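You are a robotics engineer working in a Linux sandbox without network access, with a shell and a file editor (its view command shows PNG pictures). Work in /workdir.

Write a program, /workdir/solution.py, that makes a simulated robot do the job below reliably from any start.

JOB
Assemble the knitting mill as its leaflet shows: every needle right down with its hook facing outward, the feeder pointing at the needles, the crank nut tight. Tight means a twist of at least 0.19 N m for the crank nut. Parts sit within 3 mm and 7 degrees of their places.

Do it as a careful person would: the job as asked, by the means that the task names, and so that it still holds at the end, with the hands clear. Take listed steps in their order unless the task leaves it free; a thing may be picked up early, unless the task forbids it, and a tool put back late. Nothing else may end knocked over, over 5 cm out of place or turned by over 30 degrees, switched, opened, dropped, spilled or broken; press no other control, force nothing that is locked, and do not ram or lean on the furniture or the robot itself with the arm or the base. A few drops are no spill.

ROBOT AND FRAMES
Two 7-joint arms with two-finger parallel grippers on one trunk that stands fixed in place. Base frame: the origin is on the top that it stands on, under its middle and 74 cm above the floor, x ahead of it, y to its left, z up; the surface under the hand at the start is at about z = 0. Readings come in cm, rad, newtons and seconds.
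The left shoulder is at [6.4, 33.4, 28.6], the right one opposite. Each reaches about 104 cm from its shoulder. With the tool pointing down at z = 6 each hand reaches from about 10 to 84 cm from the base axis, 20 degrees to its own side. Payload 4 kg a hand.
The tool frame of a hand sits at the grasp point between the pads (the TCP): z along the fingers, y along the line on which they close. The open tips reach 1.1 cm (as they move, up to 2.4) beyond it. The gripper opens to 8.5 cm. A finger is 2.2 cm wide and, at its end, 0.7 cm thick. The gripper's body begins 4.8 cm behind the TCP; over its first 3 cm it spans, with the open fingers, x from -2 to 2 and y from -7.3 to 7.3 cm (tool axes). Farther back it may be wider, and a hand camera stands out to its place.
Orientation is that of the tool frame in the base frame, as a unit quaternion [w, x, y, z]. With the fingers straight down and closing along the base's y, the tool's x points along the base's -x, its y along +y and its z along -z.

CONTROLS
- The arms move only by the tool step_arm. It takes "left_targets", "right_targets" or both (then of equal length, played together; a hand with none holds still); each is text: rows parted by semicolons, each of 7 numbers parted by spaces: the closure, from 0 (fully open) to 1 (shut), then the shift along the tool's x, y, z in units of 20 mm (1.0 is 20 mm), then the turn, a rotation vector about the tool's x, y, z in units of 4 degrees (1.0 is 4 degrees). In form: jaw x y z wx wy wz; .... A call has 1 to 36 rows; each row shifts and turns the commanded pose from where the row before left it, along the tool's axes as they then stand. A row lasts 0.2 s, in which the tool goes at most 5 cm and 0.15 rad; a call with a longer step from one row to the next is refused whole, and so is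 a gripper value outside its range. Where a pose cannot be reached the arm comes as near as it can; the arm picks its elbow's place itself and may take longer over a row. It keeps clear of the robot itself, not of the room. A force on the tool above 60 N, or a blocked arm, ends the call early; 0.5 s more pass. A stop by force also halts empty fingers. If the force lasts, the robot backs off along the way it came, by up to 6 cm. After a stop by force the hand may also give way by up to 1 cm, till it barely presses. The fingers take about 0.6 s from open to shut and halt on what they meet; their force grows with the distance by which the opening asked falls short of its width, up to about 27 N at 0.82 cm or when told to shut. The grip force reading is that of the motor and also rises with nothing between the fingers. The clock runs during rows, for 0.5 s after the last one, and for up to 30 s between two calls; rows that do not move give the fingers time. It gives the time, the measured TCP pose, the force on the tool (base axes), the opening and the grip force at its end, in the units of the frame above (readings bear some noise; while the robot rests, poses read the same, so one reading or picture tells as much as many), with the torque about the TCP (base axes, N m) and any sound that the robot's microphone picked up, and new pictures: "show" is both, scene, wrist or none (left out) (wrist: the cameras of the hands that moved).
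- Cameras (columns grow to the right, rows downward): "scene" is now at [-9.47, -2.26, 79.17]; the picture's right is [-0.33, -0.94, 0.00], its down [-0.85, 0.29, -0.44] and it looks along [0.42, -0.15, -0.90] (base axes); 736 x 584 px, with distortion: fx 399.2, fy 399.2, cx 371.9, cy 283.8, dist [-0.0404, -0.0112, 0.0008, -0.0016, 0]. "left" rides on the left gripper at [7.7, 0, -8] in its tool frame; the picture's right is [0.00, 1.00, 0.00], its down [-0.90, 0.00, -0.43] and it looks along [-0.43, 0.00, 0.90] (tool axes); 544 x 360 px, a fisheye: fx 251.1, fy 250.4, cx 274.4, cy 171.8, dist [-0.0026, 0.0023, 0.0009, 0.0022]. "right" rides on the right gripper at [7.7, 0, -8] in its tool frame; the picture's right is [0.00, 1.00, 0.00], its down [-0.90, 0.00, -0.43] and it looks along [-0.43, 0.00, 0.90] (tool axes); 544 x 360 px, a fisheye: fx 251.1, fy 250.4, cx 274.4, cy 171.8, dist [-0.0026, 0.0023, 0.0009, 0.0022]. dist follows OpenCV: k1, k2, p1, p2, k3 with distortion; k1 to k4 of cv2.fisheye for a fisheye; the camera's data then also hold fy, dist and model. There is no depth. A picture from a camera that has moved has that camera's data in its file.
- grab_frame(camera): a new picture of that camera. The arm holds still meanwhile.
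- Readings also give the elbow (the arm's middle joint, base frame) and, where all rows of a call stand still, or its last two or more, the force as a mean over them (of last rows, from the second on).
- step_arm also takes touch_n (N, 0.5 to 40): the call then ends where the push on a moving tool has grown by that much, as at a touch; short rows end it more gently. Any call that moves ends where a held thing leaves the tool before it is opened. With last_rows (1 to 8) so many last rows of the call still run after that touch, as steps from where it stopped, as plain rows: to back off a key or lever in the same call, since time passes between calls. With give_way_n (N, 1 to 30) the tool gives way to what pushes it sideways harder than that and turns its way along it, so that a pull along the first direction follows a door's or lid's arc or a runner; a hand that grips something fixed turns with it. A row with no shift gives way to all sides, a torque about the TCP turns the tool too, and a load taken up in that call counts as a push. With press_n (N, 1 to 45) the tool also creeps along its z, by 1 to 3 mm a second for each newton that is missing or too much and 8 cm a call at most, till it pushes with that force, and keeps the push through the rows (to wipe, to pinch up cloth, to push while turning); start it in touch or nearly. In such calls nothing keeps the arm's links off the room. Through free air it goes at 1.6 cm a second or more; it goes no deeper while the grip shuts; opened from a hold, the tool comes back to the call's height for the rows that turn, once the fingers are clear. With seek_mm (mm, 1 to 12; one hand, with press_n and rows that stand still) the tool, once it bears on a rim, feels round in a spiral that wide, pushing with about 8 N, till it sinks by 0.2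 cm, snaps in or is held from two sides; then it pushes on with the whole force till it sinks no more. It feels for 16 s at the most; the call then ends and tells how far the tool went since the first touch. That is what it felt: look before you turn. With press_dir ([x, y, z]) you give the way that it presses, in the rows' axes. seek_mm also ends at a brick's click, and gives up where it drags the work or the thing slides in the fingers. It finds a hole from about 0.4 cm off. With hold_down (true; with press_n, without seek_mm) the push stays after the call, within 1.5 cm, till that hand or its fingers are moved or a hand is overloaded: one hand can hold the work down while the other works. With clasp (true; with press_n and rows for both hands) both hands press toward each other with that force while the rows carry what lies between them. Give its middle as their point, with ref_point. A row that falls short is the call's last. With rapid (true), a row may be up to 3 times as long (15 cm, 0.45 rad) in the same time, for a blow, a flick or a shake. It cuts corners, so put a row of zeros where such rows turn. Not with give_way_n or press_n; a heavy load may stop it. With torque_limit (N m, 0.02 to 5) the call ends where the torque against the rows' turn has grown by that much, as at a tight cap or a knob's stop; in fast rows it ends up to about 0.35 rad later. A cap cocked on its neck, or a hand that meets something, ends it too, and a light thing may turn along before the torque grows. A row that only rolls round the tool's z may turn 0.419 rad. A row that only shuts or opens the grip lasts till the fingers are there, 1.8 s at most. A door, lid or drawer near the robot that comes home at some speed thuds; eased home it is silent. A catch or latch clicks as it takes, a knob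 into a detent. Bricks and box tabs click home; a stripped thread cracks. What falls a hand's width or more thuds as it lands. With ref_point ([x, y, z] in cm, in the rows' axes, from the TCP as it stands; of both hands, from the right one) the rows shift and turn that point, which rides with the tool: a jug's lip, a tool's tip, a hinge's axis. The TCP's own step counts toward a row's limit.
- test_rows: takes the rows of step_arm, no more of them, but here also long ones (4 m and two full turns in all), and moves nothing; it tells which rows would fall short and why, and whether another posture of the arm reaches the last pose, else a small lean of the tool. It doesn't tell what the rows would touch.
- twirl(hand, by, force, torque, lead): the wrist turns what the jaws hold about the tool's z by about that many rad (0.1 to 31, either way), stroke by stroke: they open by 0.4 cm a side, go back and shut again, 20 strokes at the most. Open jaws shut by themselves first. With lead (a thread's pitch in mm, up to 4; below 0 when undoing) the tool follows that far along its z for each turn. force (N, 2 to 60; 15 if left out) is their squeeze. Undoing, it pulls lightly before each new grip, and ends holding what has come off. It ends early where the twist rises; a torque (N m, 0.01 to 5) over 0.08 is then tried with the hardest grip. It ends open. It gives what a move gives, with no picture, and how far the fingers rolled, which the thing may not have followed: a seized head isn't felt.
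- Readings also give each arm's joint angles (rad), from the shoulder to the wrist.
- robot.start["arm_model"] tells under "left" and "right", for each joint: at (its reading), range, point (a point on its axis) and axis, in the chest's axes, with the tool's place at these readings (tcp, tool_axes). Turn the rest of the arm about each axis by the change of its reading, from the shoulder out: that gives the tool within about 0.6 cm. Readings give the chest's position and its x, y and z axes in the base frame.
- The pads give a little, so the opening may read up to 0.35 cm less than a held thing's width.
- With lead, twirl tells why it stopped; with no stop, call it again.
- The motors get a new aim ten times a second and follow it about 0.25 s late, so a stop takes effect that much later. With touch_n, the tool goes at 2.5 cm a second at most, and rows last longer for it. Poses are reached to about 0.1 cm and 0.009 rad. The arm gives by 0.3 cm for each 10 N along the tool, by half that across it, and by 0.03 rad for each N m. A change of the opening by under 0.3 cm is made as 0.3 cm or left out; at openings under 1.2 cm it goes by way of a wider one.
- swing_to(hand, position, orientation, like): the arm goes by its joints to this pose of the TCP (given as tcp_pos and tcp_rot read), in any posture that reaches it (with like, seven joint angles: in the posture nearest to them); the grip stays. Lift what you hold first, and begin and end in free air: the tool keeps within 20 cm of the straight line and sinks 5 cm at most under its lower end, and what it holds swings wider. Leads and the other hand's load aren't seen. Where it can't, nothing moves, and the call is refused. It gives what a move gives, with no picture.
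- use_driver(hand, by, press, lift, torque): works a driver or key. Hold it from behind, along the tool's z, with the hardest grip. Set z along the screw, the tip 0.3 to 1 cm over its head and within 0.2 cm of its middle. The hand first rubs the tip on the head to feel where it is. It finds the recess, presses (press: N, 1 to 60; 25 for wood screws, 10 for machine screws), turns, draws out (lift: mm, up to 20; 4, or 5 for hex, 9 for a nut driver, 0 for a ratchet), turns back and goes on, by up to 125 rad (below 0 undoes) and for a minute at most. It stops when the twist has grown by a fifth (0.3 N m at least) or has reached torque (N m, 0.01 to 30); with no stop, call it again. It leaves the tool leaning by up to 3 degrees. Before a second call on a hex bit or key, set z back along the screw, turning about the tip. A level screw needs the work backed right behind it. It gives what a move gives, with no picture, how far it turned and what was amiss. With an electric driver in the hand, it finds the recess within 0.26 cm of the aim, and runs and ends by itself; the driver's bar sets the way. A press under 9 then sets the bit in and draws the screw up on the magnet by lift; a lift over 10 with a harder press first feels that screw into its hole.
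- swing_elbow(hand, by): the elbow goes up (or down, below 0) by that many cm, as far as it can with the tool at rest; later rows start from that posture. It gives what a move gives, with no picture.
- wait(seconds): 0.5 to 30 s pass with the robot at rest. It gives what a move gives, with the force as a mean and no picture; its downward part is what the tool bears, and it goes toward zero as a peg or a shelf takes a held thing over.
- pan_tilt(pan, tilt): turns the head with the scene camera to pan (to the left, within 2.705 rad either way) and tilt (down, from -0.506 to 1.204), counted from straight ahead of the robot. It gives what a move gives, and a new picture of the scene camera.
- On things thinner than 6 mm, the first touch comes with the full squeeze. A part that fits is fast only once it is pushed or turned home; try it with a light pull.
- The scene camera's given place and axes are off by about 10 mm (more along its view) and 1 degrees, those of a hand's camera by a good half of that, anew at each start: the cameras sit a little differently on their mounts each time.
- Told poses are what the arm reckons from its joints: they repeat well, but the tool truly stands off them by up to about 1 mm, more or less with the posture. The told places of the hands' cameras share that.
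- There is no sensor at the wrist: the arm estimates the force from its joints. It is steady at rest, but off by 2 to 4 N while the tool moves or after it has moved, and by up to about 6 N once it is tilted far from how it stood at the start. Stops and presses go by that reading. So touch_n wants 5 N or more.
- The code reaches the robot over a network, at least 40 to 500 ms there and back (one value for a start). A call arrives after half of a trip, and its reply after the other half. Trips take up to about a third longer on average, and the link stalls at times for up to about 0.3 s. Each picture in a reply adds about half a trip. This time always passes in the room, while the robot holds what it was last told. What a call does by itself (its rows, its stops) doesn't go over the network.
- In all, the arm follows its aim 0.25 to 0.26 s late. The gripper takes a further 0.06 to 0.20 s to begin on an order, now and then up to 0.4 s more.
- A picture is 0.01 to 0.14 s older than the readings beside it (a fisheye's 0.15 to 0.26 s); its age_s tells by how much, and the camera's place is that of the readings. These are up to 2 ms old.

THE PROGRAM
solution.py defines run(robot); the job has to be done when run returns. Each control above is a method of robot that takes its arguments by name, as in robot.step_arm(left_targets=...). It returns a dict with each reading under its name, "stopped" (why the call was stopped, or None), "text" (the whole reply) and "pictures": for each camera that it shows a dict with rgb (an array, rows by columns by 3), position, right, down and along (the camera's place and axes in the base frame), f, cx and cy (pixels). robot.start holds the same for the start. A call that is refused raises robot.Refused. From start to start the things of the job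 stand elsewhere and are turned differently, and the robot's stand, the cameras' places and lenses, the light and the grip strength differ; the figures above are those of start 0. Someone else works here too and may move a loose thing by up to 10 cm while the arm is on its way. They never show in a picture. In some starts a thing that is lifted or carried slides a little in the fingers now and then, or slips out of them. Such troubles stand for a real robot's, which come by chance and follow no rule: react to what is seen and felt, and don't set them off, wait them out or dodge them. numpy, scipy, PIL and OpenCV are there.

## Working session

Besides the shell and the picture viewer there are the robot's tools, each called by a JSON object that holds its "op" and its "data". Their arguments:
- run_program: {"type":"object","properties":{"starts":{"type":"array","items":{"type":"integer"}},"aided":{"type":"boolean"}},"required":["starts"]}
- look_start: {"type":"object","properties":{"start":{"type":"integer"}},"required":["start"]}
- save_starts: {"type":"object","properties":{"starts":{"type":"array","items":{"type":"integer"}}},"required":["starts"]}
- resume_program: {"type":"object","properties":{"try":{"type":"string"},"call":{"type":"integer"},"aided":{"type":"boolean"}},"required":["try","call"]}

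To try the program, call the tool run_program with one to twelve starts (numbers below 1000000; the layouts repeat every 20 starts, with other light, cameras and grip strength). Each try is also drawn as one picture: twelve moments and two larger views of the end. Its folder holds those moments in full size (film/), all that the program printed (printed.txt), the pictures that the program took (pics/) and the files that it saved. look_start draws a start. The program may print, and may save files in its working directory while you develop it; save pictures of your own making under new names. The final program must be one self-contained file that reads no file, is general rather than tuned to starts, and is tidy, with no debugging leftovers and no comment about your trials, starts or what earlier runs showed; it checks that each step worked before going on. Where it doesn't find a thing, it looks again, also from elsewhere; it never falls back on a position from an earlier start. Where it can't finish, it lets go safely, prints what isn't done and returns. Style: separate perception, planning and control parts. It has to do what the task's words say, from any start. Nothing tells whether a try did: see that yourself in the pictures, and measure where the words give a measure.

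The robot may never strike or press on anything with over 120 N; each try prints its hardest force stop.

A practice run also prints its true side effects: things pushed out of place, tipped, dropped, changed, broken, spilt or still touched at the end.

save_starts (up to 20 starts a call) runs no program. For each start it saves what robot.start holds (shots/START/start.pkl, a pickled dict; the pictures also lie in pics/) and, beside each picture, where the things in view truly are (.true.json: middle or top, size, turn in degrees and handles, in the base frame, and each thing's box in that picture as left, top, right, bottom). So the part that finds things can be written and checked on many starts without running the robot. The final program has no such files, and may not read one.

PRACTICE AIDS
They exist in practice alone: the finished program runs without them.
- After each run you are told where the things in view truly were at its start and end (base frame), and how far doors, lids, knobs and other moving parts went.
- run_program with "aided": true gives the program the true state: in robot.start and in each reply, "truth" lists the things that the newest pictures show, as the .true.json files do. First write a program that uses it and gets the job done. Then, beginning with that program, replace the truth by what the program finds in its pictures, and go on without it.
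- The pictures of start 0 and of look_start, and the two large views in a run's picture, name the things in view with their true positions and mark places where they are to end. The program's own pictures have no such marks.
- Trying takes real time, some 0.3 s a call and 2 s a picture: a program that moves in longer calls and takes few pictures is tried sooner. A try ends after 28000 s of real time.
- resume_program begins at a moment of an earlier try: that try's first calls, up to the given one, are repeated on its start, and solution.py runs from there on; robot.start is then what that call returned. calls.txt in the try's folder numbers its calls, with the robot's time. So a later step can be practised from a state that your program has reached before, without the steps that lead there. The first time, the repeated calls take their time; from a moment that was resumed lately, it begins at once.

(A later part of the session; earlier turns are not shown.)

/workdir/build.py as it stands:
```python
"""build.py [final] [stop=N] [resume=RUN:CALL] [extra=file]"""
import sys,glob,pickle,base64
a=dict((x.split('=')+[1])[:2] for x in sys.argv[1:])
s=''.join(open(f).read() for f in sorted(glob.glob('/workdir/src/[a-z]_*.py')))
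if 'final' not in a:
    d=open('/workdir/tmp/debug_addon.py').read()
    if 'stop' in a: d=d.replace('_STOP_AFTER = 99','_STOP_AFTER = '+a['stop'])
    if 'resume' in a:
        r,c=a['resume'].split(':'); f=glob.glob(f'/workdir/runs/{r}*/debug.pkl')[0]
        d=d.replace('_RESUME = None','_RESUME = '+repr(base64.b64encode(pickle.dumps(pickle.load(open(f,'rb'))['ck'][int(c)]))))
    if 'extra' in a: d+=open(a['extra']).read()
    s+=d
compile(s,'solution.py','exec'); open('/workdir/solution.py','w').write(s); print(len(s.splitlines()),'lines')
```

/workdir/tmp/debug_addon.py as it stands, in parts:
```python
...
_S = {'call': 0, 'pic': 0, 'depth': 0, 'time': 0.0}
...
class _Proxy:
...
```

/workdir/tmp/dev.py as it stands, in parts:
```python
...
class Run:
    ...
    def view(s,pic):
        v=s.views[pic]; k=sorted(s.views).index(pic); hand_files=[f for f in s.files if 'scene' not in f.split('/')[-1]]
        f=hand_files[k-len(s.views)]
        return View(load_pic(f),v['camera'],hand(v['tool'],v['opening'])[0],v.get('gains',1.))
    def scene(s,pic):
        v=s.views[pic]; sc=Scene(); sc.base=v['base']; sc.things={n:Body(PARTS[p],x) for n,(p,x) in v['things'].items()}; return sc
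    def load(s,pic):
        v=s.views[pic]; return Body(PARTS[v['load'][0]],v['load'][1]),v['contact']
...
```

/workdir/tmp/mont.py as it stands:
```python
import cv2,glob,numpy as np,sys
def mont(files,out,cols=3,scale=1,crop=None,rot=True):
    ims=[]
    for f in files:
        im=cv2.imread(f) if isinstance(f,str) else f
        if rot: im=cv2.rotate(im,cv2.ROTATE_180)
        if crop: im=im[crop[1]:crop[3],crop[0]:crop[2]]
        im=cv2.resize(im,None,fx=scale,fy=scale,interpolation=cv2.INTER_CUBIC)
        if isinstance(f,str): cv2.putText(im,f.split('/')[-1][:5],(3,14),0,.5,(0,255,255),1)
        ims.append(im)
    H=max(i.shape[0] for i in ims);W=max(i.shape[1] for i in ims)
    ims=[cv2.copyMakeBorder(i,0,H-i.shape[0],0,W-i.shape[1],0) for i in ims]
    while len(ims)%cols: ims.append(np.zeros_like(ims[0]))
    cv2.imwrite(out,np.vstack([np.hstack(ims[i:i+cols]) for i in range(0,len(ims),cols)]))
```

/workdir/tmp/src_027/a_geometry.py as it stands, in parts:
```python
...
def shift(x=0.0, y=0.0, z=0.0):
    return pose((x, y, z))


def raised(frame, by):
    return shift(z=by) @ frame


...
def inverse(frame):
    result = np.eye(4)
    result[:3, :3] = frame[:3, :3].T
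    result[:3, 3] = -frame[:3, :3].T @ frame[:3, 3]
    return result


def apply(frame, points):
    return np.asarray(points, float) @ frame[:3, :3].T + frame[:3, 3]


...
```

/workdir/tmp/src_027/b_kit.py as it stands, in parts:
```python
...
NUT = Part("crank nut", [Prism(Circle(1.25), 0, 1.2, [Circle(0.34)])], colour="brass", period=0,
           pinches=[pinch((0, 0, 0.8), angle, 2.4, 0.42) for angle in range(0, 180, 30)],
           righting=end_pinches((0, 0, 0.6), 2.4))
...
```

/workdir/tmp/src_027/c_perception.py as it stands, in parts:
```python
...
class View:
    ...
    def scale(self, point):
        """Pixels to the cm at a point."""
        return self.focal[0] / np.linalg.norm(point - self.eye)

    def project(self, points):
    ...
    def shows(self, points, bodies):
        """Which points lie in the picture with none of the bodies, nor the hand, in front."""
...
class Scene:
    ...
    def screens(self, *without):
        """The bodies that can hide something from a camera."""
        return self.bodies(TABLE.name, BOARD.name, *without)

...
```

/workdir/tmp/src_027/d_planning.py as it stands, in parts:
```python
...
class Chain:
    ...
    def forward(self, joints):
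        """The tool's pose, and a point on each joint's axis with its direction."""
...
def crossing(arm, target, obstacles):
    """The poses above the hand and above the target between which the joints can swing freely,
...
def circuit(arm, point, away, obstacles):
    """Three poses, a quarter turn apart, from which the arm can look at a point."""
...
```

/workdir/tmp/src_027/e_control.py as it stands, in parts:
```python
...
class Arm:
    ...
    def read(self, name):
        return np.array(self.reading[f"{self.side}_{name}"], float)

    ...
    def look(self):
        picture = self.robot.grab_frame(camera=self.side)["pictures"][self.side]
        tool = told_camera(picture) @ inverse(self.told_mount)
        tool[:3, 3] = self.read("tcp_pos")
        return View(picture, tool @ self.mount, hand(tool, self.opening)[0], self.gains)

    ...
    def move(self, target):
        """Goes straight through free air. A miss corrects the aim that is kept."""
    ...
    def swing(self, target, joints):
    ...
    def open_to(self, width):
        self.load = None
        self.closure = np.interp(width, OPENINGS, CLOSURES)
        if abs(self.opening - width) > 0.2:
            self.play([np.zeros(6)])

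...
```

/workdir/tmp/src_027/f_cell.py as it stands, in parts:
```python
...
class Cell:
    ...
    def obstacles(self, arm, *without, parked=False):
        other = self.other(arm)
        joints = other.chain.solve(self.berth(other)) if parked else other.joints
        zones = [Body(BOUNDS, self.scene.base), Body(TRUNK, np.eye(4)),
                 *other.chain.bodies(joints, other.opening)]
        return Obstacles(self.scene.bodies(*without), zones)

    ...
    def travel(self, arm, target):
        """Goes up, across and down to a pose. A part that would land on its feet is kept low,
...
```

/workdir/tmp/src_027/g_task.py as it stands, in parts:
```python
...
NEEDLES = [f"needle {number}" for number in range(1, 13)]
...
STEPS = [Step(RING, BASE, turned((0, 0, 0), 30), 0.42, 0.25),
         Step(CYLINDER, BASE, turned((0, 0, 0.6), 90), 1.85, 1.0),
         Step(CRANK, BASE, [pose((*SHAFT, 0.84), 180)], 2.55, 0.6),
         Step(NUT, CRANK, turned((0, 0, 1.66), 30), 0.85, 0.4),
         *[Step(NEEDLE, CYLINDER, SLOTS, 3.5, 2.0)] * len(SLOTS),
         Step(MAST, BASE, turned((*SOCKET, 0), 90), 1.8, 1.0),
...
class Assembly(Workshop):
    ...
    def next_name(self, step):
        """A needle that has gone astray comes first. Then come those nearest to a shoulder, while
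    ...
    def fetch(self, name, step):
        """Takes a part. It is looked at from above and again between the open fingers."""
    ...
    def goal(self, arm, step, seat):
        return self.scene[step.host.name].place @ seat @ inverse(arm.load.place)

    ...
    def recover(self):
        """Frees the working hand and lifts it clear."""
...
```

{"op": "run_program", "data": {"starts": [184,187,182,190]}}

```text
start 184: the program ran to its end; ended at 978 s after 362 calls; force stops 0; side effects: none; picture: runs/028_start184/film.png
truly, at the start (base frame, cm): cam ring middle [36.5, 25.1, 2.4], turned -90.0 degrees; needle cylinder middle [19.4, 29.5, 3.9], turned 89.0 degrees; mill needle middle [16.5, -19.9, 5.0], turned -90.0 degrees; mill needle middle [16.5, -24.9, 5.0], turned -90.0 degrees; mill needle middle [16.5, -29.9, 5.0], turned -90.0 degrees; mill needle middle [21.0, -19.9, 5.0], turned -90.0 degrees; mill needle middle [21.0, -24.9, 5.0], turned -90.0 degrees; mill needle middle [21.0, -29.9, 5.0], turned -90.0 degrees; mill needle middle [25.5, -19.9, 5.0], turned -90.0 degrees; mill needle middle [25.5, -24.9, 5.0], turned -90.0 degrees; mill needle middle [25.5, -29.9, 5.0], turned -90.0 degrees; mill needle middle [30.0, -19.9, 5.0], turned -90.0 degrees; mill needle middle [30.0, -24.9, 5.0], turned -90.0 degrees; mill needle middle [30.0, -29.9, 5.0], turned -90.0 degrees; feeder mast middle [41.0, 6.6, 6.0], turned -90.0 degrees; yarn feeder middle [41.0, -1.4, 1.7], turned -90.0 degrees
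truly, at the end (base frame, cm): cam ring middle [27.0, 3.6, 5.6], turned -153.0 degrees; needle cylinder middle [26.9, 3.6, 7.7], turned 90.0 degrees; mill needle middle [22.2, 3.6, 10.9], turned -180.0 degrees; mill needle middle [26.9, -1.1, 10.9], turned -90.0 degrees; mill needle middle [24.5, -0.5, 10.9], turned -120.0 degrees; mill needle middle [31.1, 6.1, 10.9], turned 30.0 degrees; mill needle middle [31.1, 1.2, 10.9], turned -30.0 degrees; mill needle middle [29.3, -0.5, 10.9], turned -60.0 degrees; mill needle middle [22.8, 1.3, 10.9], turned -150.0 degrees; mill needle middle [22.8, 6.0, 10.9], turned 150.0 degrees; mill needle middle [31.7, 3.6, 10.9], turned 0.0 degrees; mill needle middle [24.5, 7.8, 10.9], turned 120.0 degrees; mill needle middle [26.9, 8.5, 10.9], turned 91.0 degrees; mill needle middle [29.4, 7.8, 10.9], turned 60.0 degrees; feeder mast middle [27.0, 12.8, 9.2], turned -90.0 degrees; yarn feeder middle [27.0, 11.7, 13.4], turned -90.0 degrees
The knitting mill is assembled.
 362  978.3 END wall 1039s cpu 83s fitted 18 setbacks 0

start 187: the program ran to its end; ended at 246 s after 113 calls; force stops 0; side effects: none; picture: runs/028_start187/film.png
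truly, at the start (base frame, cm): cam ring middle [46.4, 23.0, 2.4], turned 74.0 degrees; needle cylinder middle [24.0, 23.7, 3.9], turned 77.0 degrees; mill needle middle [21.5, -29.9, 5.0], turned -90.0 degrees; mill needle middle [21.5, -34.9, 5.0], turned -90.0 degrees; mill needle middle [21.5, -39.9, 5.0], turned -90.0 degrees; mill needle middle [26.0, -29.9, 5.0], turned -90.0 degrees; mill needle middle [26.0, -34.9, 5.0], turned -90.0 degrees; mill needle middle [26.0, -39.9, 5.0], turned -90.0 degrees; mill needle middle [30.5, -29.9, 5.0], turned -90.0 degrees; mill needle middle [30.5, -34.9, 5.0], turned -90.0 degrees; mill needle middle [30.5, -39.9, 5.0], turned -90.0 degrees; mill needle middle [35.0, -29.9, 5.0], turned -90.0 degrees; mill needle middle [35.0, -34.9, 5.0], turned -90.0 degrees; mill needle middle [35.0, -39.9, 5.0], turned -90.0 degrees; feeder mast middle [46.0, -3.4, 6.0], turned -90.0 degrees; yarn feeder middle [48.2, -9.0, 1.7], turned 161.0 degrees
truly, at the end (base frame, cm): cam ring middle [32.1, -6.4, 5.6], turned 15.0 degrees; needle cylinder middle [32.1, -6.4, 7.7], turned 0.0 degrees; mill needle middle [21.5, -29.9, 5.0], turned -90.0 degrees; mill needle middle [21.5, -34.9, 5.0], turned -90.0 degrees; mill needle middle [21.5, -39.9, 5.0], turned -90.0 degrees; mill needle middle [26.0, -29.9, 5.0], turned -90.0 degrees; mill needle middle [26.0, -34.9, 5.0], turned -90.0 degrees; mill needle middle [26.0, -39.9, 5.0], turned -90.0 degrees; mill needle middle [30.5, -29.9, 5.0], turned -90.0 degrees; mill needle middle [30.5, -34.9, 5.0], turned -90.0 degrees; mill needle middle [30.5, -39.9, 5.0], turned -90.0 degrees; mill needle middle [35.0, -29.9, 5.0], turned -90.0 degrees; mill needle middle [35.0, -34.9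, 5.0], turned -90.0 degrees; mill needle middle [35.0, -39.9, 5.0], turned -90.0 degrees; feeder mast middle [46.0, -3.4, 6.0], turned -90.0 degrees; yarn feeder middle [48.2, -9.0, 1.7], turned 161.0 degrees
Trying again: the crank slipped out of the fingers.
Trying again: the crank nut slipped out of the fingers.
Trying again: neither hand can take the crank nut.
Trying again: neither hand can take the crank nut.
Stopped because neither hand can take the crank nut. Not done: fit 1 x crank nut, fit 12 x needle, fit 1 x feeder mast, fit 1 x yarn feeder, tighten the crank nut.
 113  246.1 END wall 274s cpu 64s fitted 3 setbacks 5

start 182: the program ran to its end; ended at 631 s after 221 calls; force stops 0; side effects: none; picture: runs/028_start182/film.png
truly, at the start (base frame, cm): cam ring middle [41.5, 25.1, 2.4], turned -90.0 degrees; needle cylinder middle [21.1, 29.2, 3.9], turned 61.0 degrees; mill needle middle [21.5, -19.9, 5.0], turned -90.0 degrees; mill needle middle [21.5, -24.9, 5.0], turned -90.0 degrees; mill needle middle [21.5, -29.9, 5.0], turned -90.0 degrees; mill needle middle [26.0, -19.9, 5.0], turned -90.0 degrees; mill needle middle [26.0, -24.9, 5.0], turned -90.0 degrees; mill needle middle [26.0, -29.9, 5.0], turned -90.0 degrees; mill needle middle [30.5, -19.9, 5.0], turned -90.0 degrees; mill needle middle [30.5, -24.9, 5.0], turned -90.0 degrees; mill needle middle [30.5, -29.9, 5.0], turned -90.0 degrees; mill needle middle [35.0, -19.9, 5.0], turned -90.0 degrees; mill needle middle [35.0, -24.9, 5.0], turned -90.0 degrees; mill needle middle [35.0, -29.9, 5.0], turned -90.0 degrees; feeder mast middle [46.0, 6.6, 6.0], turned -90.0 degrees; yarn feeder middle [46.0, -1.5, 1.7], turned -90.0 degrees
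truly, at the end (base frame, cm): cam ring middle [32.0, 3.6, 5.6], turned -149.0 degrees; needle cylinder middle [32.0, 3.6, 7.7], turned 90.0 degrees; mill needle middle [27.8, 1.2, 10.9], turned -150.0 degrees; mill needle middle [29.6, -0.5, 10.9], turned -120.0 degrees; mill needle middle [32.0, -1.2, 10.9], turned -90.0 degrees; mill needle middle [26.0, -19.9, 5.0], turned -90.0 degrees; mill needle middle [27.6, -15.0, 4.1], turned -162.0 degrees; mill needle middle [34.4, -0.5, 10.9], turned -60.0 degrees; mill needle middle [30.5, -19.9, 5.0], turned -90.0 degrees; mill needle middle [30.5, -24.9, 5.0], turned -90.0 degrees; mill needle middle [30.5, -29.9, 5.0], turned -90.0 degrees; mill needle middle [35.0, -19.9, 5.0], turned -90.0 degrees; mill needle middle [35.0, -24.9, 5.0], turned -90.0 degrees; mill needle middle [35.0, -29.9, 5.0], turned -90.0 degrees; feeder mast middle [46.0, 6.6, 6.0], turned -90.0 degrees; yarn feeder middle [46.0, -1.4, 1.7], turned -90.0 degrees
Trying again: the crank nut is not where it was.
Trying again: the needle slipped out of the fingers.
Trying again: the fingers did not close on the needle.
Trying again: the needle 5 is not where it was.
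Stopped because the needle 5 is not where it was. Not done: fit 8 x needle, fit 1 x feeder mast, fit 1 x yarn feeder.
 221  631.0 END wall 676s cpu 66s fitted 8 setbacks 5

start 190: the program ran to its end; ended at 920 s after 353 calls; force stops 0; side effects: none; picture: runs/028_start190/film.png
truly, at the start (base frame, cm): cam ring middle [38.7, 29.1, 2.4], turned 174.0 degrees; needle cylinder middle [21.0, 35.4, 3.9], turned 50.0 degrees; mill needle middle [21.5, -14.9, 5.0], turned -90.0 degrees; mill needle middle [21.5, -19.9, 5.0], turned -90.0 degrees; mill needle middle [21.5, -24.9, 5.0], turned -90.0 degrees; mill needle middle [26.0, -14.9, 5.0], turned -90.0 degrees; mill needle middle [26.0, -19.9, 5.0], turned -90.0 degrees; mill needle middle [26.0, -24.9, 5.0], turned -90.0 degrees; mill needle middle [30.5, -14.9, 5.0], turned -90.0 degrees; mill needle middle [30.5, -19.9, 5.0], turned -90.0 degrees; mill needle middle [30.5, -24.9, 5.0], turned -90.0 degrees; mill needle middle [35.0, -14.9, 5.0], turned -90.0 degrees; mill needle middle [35.0, -19.9, 5.0], turned -90.0 degrees; mill needle middle [35.0, -24.9, 5.0], turned -90.0 degrees; feeder mast middle [46.0, 11.6, 6.0], turned -90.0 degrees; yarn feeder middle [46.0, 3.6, 1.7], turned -90.0 degrees
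truly, at the end (base frame, cm): cam ring middle [31.9, 8.6, 5.6], turned 118.0 degrees; needle cylinder middle [32.0, 8.6, 7.7], turned 90.0 degrees; mill needle middle [27.8, 6.2, 10.9], turned -150.0 degrees; mill needle middle [32.0, 3.8, 10.9], turned -90.0 degrees; mill needle middle [29.6, 4.5, 10.9], turned -120.0 degrees; mill needle middle [27.2, 8.6, 10.9], turned 180.0 degrees; mill needle middle [36.8, 8.6, 10.9], turned 0.0 degrees; mill needle middle [34.4, 4.4, 10.9], turned -60.0 degrees; mill needle middle [27.8, 11.0, 10.9], turned 149.0 degrees; mill needle middle [34.4, 12.8, 10.9], turned 60.0 degrees; mill needle middle [36.1, 11.0, 10.9], turned 30.0 degrees; mill needle middle [36.2, 6.2, 10.9], turned -30.0 degrees; mill needle middle [29.6, 12.8, 10.9], turned 120.0 degrees; mill needle middle [32.0, 13.4, 10.9], turned 90.0 degrees; feeder mast middle [32.0, 17.7, 9.2], turned -90.0 degrees; yarn feeder middle [32.0, 16.7, 13.4], turned -90.0 degrees
The knitting mill is assembled.
 353  919.7 END wall 1001s cpu 82s fitted 18 setbacks 0
```

```bash
cd /workdir; W=125 ./lg 028_start187 62 113 all | grep -v "refit\|track\| held" | awk 'NR<=14 || /SETB|find|plan|CHECK/ || (NR>=36 && NR<=50)'; echo; W=125 ./lg 028_start182 183 205 all | grep -v "track\| held\|fit p" | head -24
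```

```text
62 . step_ l  [29.68 -10.44 13.77] F[1 -2 -2] op2.0  
63 . step_ l  [29.69 -10.48 13.24] F[-1 -1 -3] op2.0  
64 . step_ l {'press_n': 10} [29.71 -10.52 10.52] F[-2 2 8] op2.0  
65 . step_ l  [29.71 -10.51 10.51] F[0 -0 -2] op2.63  
66 . step_ l  [29.69 -10.46 15.94] F[-1 -0 -2] op2.63  
67 fit p17 cyl q0.82 n441 (32.06 -6.42 4.89 y-90.2 t0.2) d[.01 -.04 0 .08 .20 -.01]
67 == CHECKPOINT step 2 crank
67 plan crank right w2.18 lean0 at [46.1 -19.9 3.8] cam[-.0 1.0] to base [0 -13] seat180
68 . swing l  [38.20 42.62 25.27] F[1 -2 -2] op2.63  
69 . swing r  [46.07 -19.89 9.82] F[1 -1 0] op8.51  
70 . step_ r  [46.08 -19.90 9.83] F[1 -1 1] op3.37  
72 . step_ r  [46.01 -20.07 7.86] F[1 -0 1] op3.37  
73 . step_ r {'touch_n': 8} [45.95 -20.09 3.79] F[2 0 1] op3.37  
75 . step_ r  [45.97 -20.08 3.82] F[2 0 2] op2.18  
76 SETBACK the crank slipped out of the fingers
76 == CHECKPOINT recover
78 == CHECKPOINT step 2 crank
80 find p20 crank q0.85 n62 (45.97 -19.39 1.04 y-88.7 t0.0)  2.3s
80 plan crank right w2.18 lean10 at [46.0 -19.2 4.0] cam[-.0 1.0] to base [0 -13] seat180
97 . step_ r  [32.25 -19.22 7.98] F[0 0 1] op2.85  
98 . step_ r  [32.34 -19.18 13.73] F[1 0 -0] op2.85  
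99 fit p24 crank q0.80 n122 (32.07 -19.18 5.17 y-179.4 t1.7) d[-.07 .03 .04 -.84 -1.49 .19]
99 == CHECKPOINT step 3 crank nut
99 plan crank nut right w2.4 lean0 at [43.6 -33.8 3.9] cam[-.0 1.0] to crank [0 0] seat-150
100 . swing r  [43.59 -33.81 9.92] F[1 1 1] op2.85  
101 . step_ r  [43.60 -33.80 9.92] F[1 1 1] op3.63  
103 . step_ r  [43.47 -33.55 7.86] F[0 -0 2] op3.63  
104 . step_ r {'touch_n': 8} [43.45 -33.54 3.90] F[1 0 1] op3.63  
106 . step_ r  [43.44 -33.54 3.89] F[1 1 2] op2.48  
107 . step_ r  [43.50 -33.53 5.92] F[1 0 -1] op2.48  
108 SETBACK the crank nut slipped out of the fingers
108 == CHECKPOINT recover
109 . step_ r  [41.79 -29.74 7.46] F[1 1 1] op3.07  
110 . step_ r  [41.78 -29.75 18.15] F[1 0 -0] op3.07  
110 == CHECKPOINT step 3 crank nut
112 find p27 crank nut q0.84 n19 (39.17 -21.72 2.26 y88.7 t90.0)  3.4s
112 find p27 crank nut q0.84 n19 (39.17 -21.72 2.26 y-91.3 t90.0)  3.4s
112 find p27 crank nut q1.00 n12 (25.14 -22.13 2.31 y1.0 t90.0)  3.4s
112 find p27 crank nut q1.00 n12 (25.14 -22.13 2.31 y-179.0 t90.0)  3.4s
112 find p27 crank nut q0.51 n37 (39.15 -30.37 2.29 y97.4 t90.0)  3.4s
112 find p27 crank nut q0.51 n37 (39.15 -30.37 2.29 y-82.6 t90.0)  3.4s
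112 find p27 crank nut q0.60 n20 (40.42 -30.15 1.12 y-.0 t0.0)  3.4s
112 SETBACK neither hand can take the crank nut
112 == CHECKPOINT recover
112 == CHECKPOINT step 3 crank nut
112 SETBACK neither hand can take the crank nut
112 == CHECKPOINT recover
112 == CHECKPOINT step 3 crank nut
112 SETBACK neither hand can take the crank nut

183 . swing r  [25.88 -24.77 14.59] F[-1 -1 -1] op1.21  
184 . step_ r  [25.90 -24.76 14.60] F[-1 -1 -1] op1.8  
186 . step_ r  [25.93 -24.65 12.63] F[-2 1 0] op1.8  
187 . step_ r {'touch_n': 8} [25.99 -24.66 8.61] F[-2 -1 2] op1.8  
189 . step_ r  [25.98 -24.67 8.61] F[-2 -1 2] op0.59  
190 . step_ r  [25.91 -24.63 23.67] F[-2 0 -2] op0.59  
191 SETBACK the needle slipped out of the fingers
191 == CHECKPOINT recover
192 . step_ r  [30.91 -17.46 24.46] F[-2 1 -1] op1.21  
192 == CHECKPOINT step 8 needle
193 . step_ r  [30.94 -17.96 20.25] F[-3 1 1] op1.21  
194 . step_ r  [30.92 -17.72 20.26] F[-3 -0 0] op1.21  
195 find p47 needle rack q0.96 n160 (28.32 -24.90 1.13 y0.8 t0.0)  1.2s
195 plan needle 5 right w0.6 lean10 at [26.1 -24.7 8.6] cam[.0 -1.0] to cyl [4 -2] seat-30
196 . swing r  [26.06 -24.72 14.65] F[-2 1 -2] op1.21  
197 . step_ r  [26.06 -24.72 14.64] F[-2 1 -2] op1.8  
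199 . step_ r  [25.90 -24.60 12.58] F[-1 1 -1] op1.8  
200 . step_ r {'touch_n': 8} [25.97 -24.65 8.60] F[-2 -1 0] op1.8  
202 . step_ r  [25.99 -24.66 8.59] F[-2 -1 0] op0.0  
203 . step_ r  [25.99 -24.66 8.59] F[-2 -1 0] op1.8  
203 SETBACK the fingers did not close on the needle
203 == CHECKPOINT recover
204 . step_ r  [25.87 -24.62 18.10] F[0 -2 -3] op1.8  
204 == CHECKPOINT step 8 needle
```

```bash
cd /workdir && cat > tmp/t47.py <<'E'
from dev import *
r=Run('028_start187'); r2=Run('028_start182')
a=sorted(r.views); b=sorted(r2.views); print(a[-6:],b[-8:])
ims=[r.view(a[-1]).picture['rgb'][...,::-1],r2.view(b[-6]).picture['rgb'][...,::-1],r2.view(b[-4]).picture['rgb'][...,::-1],r2.view(b[-1]).picture['rgb'][...,::-1]]
cv2.imwrite('/workdir/tmp/v038.png',np.vstack([np.hstack(ims[:2]),np.hstack(ims[2:])]))
E
cd tmp && python t47.py
```

```text
[22, 23, 24, 25, 26, 27] [47, 48, 49, 50, 51, 52, 53, 54]
```

View /workdir/tmp/v038.png

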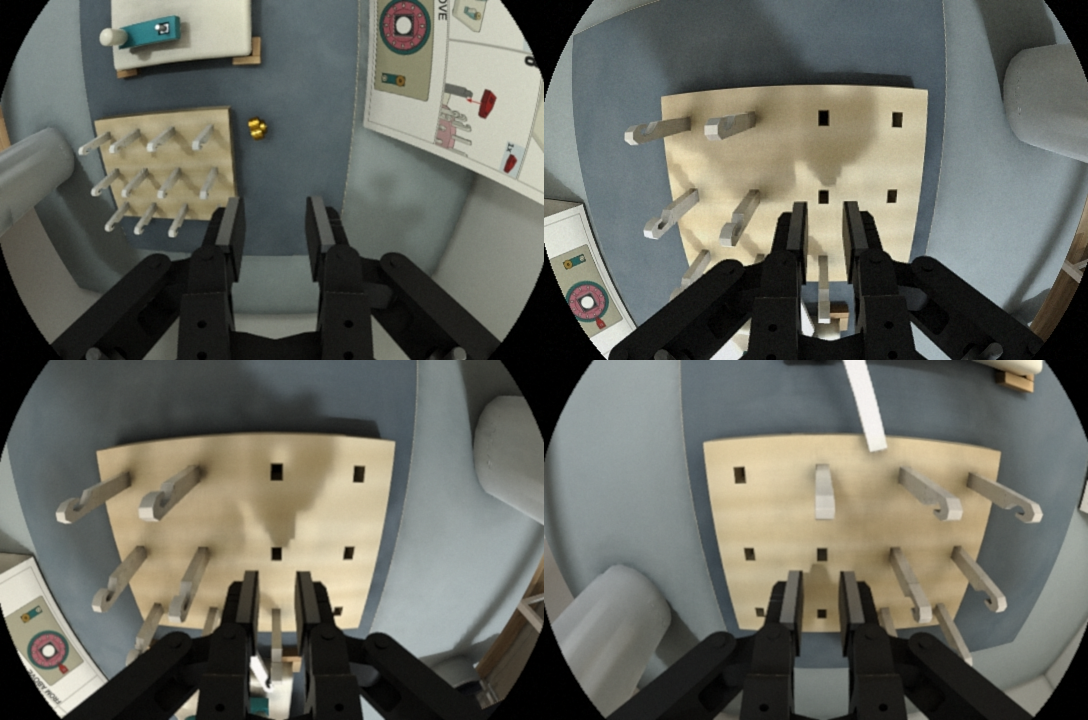

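```bash
cd /workdir
cat > tmp/t48.py <<'E'
from dev import *
r=Run('028_start182'); 
def ortho(v,frame,xs,zs,k=110):
    X,Z=np.meshgrid(np.arange(*xs,1/k),np.arange(*zs[::-1],-1/k)); P=apply(frame,np.stack([X,0*X,Z],-1).reshape(-1,3))
    px=v.project(P).reshape(*X.shape,2).astype(np.float32); im=cv2.remap(np.ascontiguousarray(v.picture['rgb'][...,::-1]),px,None,cv2.INTER_CUBIC)
    for z in np.arange(np.ceil(zs[0]*2)/2,zs[1],.5): y=int((zs[1]-z)*k); cv2.line(im,(0,y),(8,y),(0,0,255),1); cv2.putText(im,'%.1f'%z,(8,y+4),0,.35,(0,0,255),1)
    for x in (-.45,0,.45): c=int((x-xs[0])*k); cv2.line(im,(c,0),(c,12),(0,0,255),1)
    return im
best=[]
for p in sorted(r.views)[24:]:
    sc=r.scene(p); d=r.views[p]; eye=d['camera'][:3,3]
    for n in NEEDLES:
        if n in sc.things:
            pl=sc[n].place; e=apply(inverse(pl),eye)-[0,0,6.8]; dist=np.linalg.norm(e); best.append((abs(e[1])/dist**2,p,n,np.sign(e[1])))
ims=[]
for s,p,n,sg in sorted(best,reverse=True):
    v=r.view(p); sc=r.scene(p); pl=sc[n].place
    if not v.shows(apply(pl,[[0,.4*sg,z] for z in (5.5,6.5,7.8)]),sc.screens(n)).all(): continue
    ims.append(ortho(v,pl@shift(y=.3*sg),(-.9,.9),(5,8.3)))
    if len(ims)==4: break
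v=Run('028_start187').view(27); c=v.project(np.array([[39.15,-30.37,2.3]]))[0]
nut=cv2.resize(cv2.getRectSubPix(np.ascontiguousarray(v.picture['rgb'][...,::-1]),(50,50),tuple(c)),(ims[0].shape[0],)*2,interpolation=cv2.INTER_CUBIC)
cv2.imwrite('/workdir/tmp/v039.png',np.hstack(ims+[nut]))
E
cd tmp && python t48.py
```

```text
(no output)
```

View /workdir/tmp/v039.png

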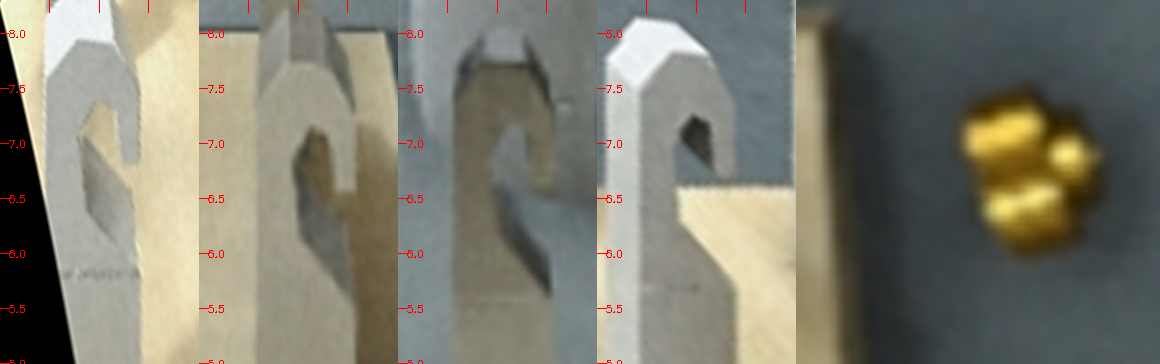

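```bash
cd /workdir && cat > tmp/t49.py <<'E'
from dev import *
def crop(r,p,name,cm=2.2,size=220):
    f=[f for f in r.fits if f['kind']!='view' and f['pic']==p and f['part']==name][-1]; v=r.view(p); m=apply(f['place'],NUT.middle); c=v.project(m[None])[0]; k=int(cm*v.scale(m))*2
    im=cv2.resize(cv2.getRectSubPix(np.ascontiguousarray(v.picture['rgb'][...,::-1]),(k,k),tuple(c)),(size,size),interpolation=cv2.INTER_CUBIC)
    im=(255*(im/255.)**.7).astype(np.uint8); cv2.putText(im,str(p),(3,14),0,.5,(0,255,255),1); return im
a=Run('025'); b=Run('024')
cv2.imwrite('/workdir/tmp/v040.png',np.vstack([np.hstack([crop(a,p,NUT.name) for p in (42,43,44,45,47)]),np.hstack([crop(b,p,NUT.name) for p in (24,25,26,27)]+[crop(a,46,NUT.name)])]))
E
cd tmp && python t49.py
```

```text
(no output)
```

View /workdir/tmp/v040.png

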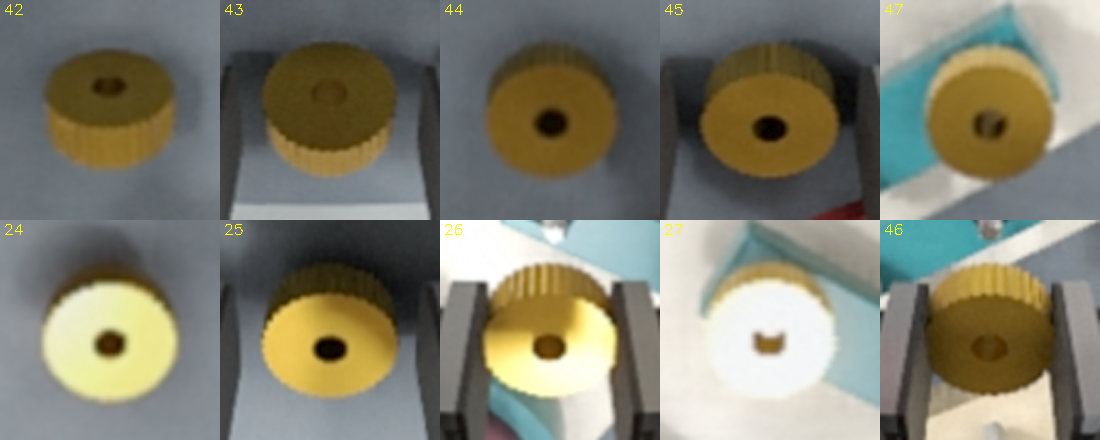

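```bash
cd /workdir && cat > tmp/t50.py <<'E'
exec(open('t49.py').read().split("a=Run")[0])
ims=[]
for n in sorted(glob.glob('/workdir/runs/028*')+glob.glob('/workdir/runs/022*')+glob.glob('/workdir/runs/019*')):
    r=Run(n.split('/')[-1]); ps=[f['pic'] for f in r.fits if f['kind']=='refit' and f['part']==NUT.name]
    if ps: im=crop(r,ps[-1],NUT.name,size=150); cv2.putText(im,n[-3:],(100,14),0,.5,(0,255,255),1); ims.append(im)
ims+=[ims[0]*0]*(-len(ims)%8)
cv2.imwrite('/workdir/tmp/v041.png',np.vstack([np.hstack(ims[i:i+8]) for i in range(0,len(ims),8)]))
E
cd tmp && python t50.py
```

```text
(no output)
```

View /workdir/tmp/v041.png

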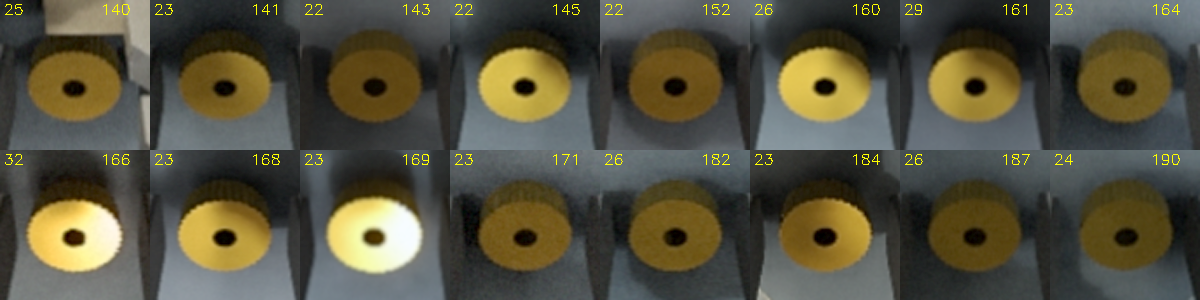

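```bash
cd /workdir
cat > tmp/x_data.py <<'E'

def _data(s):
    rng = np.random.default_rng(int(_S['time'] * 10))
    for step in [STEPS[4]] * 5 + [STEPS[-2]]:
        name = s.current = s.next_name(step)
        try:
            arm, leg, seat = s.fetch(name, step)
            start, end, joints = crossing(arm, raised(s.goal(arm, leg, seat), leg.entry + 1.3), s.obstacles(arm))
            arm.move(start)
            k = rng.uniform(0.05, 0.97); q = arm.joints + k * (joints - arm.joints)
            arm.swing(arm.chain.forward(q)[0], q)
            here = np.r_[(arm.aim @ arm.load.place)[:2, 3], 4]
            arm.open_to(arm.width + 1.0)
            s.fitted[name] = STEPS[0].seats[0]
            pics = []; T = []
            for tool in circuit(arm, here, 26, s.obstacles(arm)):
                s.travel(arm, tool); pics.append(arm.look().index); T.append(_S['truth'])
            _FITS.append(dict(kind='truth', pic=-1, part=step.part.name, name=name, here=here, pics=pics, truth=T))
        except Setback: s.fitted[name] = STEPS[0].seats[0]; s.recover()
_ga = _Proxy.__getattr__
def _g2(s, name):
    f = _ga(s, name)
    def g(**k):
        r = f(**k); _S['truth'] = r.get('truth'); return r
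    return g
_Proxy.__getattr__ = _g2
Assembly.build = _data
E
for r in 028_start184 028_start190 022_start169 022_start161 022_start171; do echo $r $(grep CHECKPOINT runs/$r/log.txt | awk '{printf "%s:%s ",$1,$6}' | cut -c1-70); done; python build.py resume=028_start190:$(grep "CHECKPOINT step 6" runs/028_start190/log.txt | awk '{print $1}') extra=tmp/x_data.py
```

```text
028_start184 23:0 44:1 65:2 83:3 120:4 136:5 151:6 166:7 183:8 200:9 217:10 239:11
028_start190 23:0 41:1 62:2 82:3 116:4 131:5 147:6 163:7 179:8 195:9 211:10 228:11
022_start169 23:0 43:1 65:2 82:3 123: 128:4 143:5 158:6 174:7 190:8 206:9 222:10 23
022_start161 23:0 29: 30:0 53:1 74:2 92:3 100: 101: 102:3 139:4 156:5 171:6 186:7 2
022_start171 23:0 42:1 63:2 81:3 115:4 130:5 145:6 161:7 177:8 194:9 210:10 227:11
1984 lines
```

{"op": "resume_program", "data": {"try": "runs/028_start190", "call": 147, "aided": true}}

```text
start 190: the program ran to its end; ended at 709 s after 95 calls; force stops 0; side effects: none; picture: runs/029_start190/film.png
truly, at the start (base frame, cm): cam ring middle [38.7, 29.1, 2.4], turned 174.0 degrees; needle cylinder middle [21.0, 35.4, 3.9], turned 50.0 degrees; mill needle middle [21.5, -14.9, 5.0], turned -90.0 degrees; mill needle middle [21.5, -19.9, 5.0], turned -90.0 degrees; mill needle middle [21.5, -24.9, 5.0], turned -90.0 degrees; mill needle middle [26.0, -14.9, 5.0], turned -90.0 degrees; mill needle middle [26.0, -19.9, 5.0], turned -90.0 degrees; mill needle middle [26.0, -24.9, 5.0], turned -90.0 degrees; mill needle middle [30.5, -14.9, 5.0], turned -90.0 degrees; mill needle middle [30.5, -19.9, 5.0], turned -90.0 degrees; mill needle middle [30.5, -24.9, 5.0], turned -90.0 degrees; mill needle middle [35.0, -14.9, 5.0], turned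 -90.0 degrees; mill needle middle [35.0, -19.9, 5.0], turned -90.0 degrees; mill needle middle [35.0, -24.9, 5.0], turned -90.0 degrees; feeder mast middle [46.0, 11.6, 6.0], turned -90.0 degrees; yarn feeder middle [46.0, 3.6, 1.7], turned -90.0 degrees
truly, at the end (base frame, cm): cam ring middle [31.9, 8.6, 5.6], turned 118.0 degrees; needle cylinder middle [32.0, 8.6, 7.7], turned 90.0 degrees; mill needle middle [40.9, 0.3, 3.6], turned -85.0 degrees; mill needle middle [32.0, 3.8, 10.9], turned -90.0 degrees; mill needle middle [29.6, 4.4, 10.9], turned -120.0 degrees; mill needle middle [26.6, -13.9, 7.0], turned -86.0 degrees; mill needle middle [36.9, -2.0, 4.8], turned -53.0 degrees; mill needle middle [28.5, -21.6, 7.0], turned -86.0 degrees; mill needle middle [30.5, -14.9, 5.0], turned -90.0 degrees; mill needle middle [30.5, -19.9, 5.0], turned -90.0 degrees; mill needle middle [32.7, -21.5, 7.0], turned -85.0 degrees; mill needle middle [35.0, -14.9, 5.0], turned -90.0 degrees; mill needle middle [35.0, -19.9, 5.0], turned -90.0 degrees; mill needle middle [35.0, -24.9, 5.0], turned -90.0 degrees; feeder mast middle [43.8, 12.6, 6.0], turned -86.0 degrees; yarn feeder middle [46.0, 3.6, 1.7], turned -90.0 degrees
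The knitting mill is assembled.
 242  709.4 END wall 164s cpu 12s fitted 12 setbacks 0
```

```bash
cd /workdir && cat > tmp/t51.py <<'E'
from dev import *
r=Run('029'); T=[f for f in r.fits if f['kind']=='truth']
for f in T: print(f['name'],f['here'],f['pics'])
t=T[-2]['truth'][0]; print(type(t)); t=t if isinstance(t,list) else t.get('things',t)
for x in t:
    if 'needle' in x['name'] and 3<x['centre'][2]<4.9: print(x)
ims=[r.view(p).picture['rgb'][...,::-1] for p in T[-2]['pics'][:2]+T[-1]['pics'][:2]]
cv2.imwrite('/workdir/tmp/v042.png',np.vstack([np.hstack(ims[:2]),np.hstack(ims[2:])]))
E
cd tmp && python t51.py
```

```text
needle 4 [ 28.49 -21.41   4.  ] [37, 38, 39]
needle 3 [33.83  3.41  4.  ] [42, 43, 44]
needle 5 [34.44  3.61  4.  ] [47, 48, 49]
needle 7 [ 32.66 -21.43   4.  ] [52, 53, 54]
needle 6 [ 26.64 -13.78   4.  ] [57, 58, 59]
feeder mast [43.78 12.57  4.  ] [62, 63, 64]
<class 'list'>
{'name': 'mill needle', 'centre': [40.9, 0.3, 3.6], 'size': [0.9, 0.6, 7.8], 'yaw': -85.0, 'tilt': 126, 'foot_top_z': [1.1, 6.2]}
{'name': 'mill needle', 'centre': [36.9, -2.0, 4.8], 'size': [0.9, 0.6, 7.8], 'yaw': -53.0, 'tilt': 90, 'foot_top_z': [4.3, 5.2]}
```

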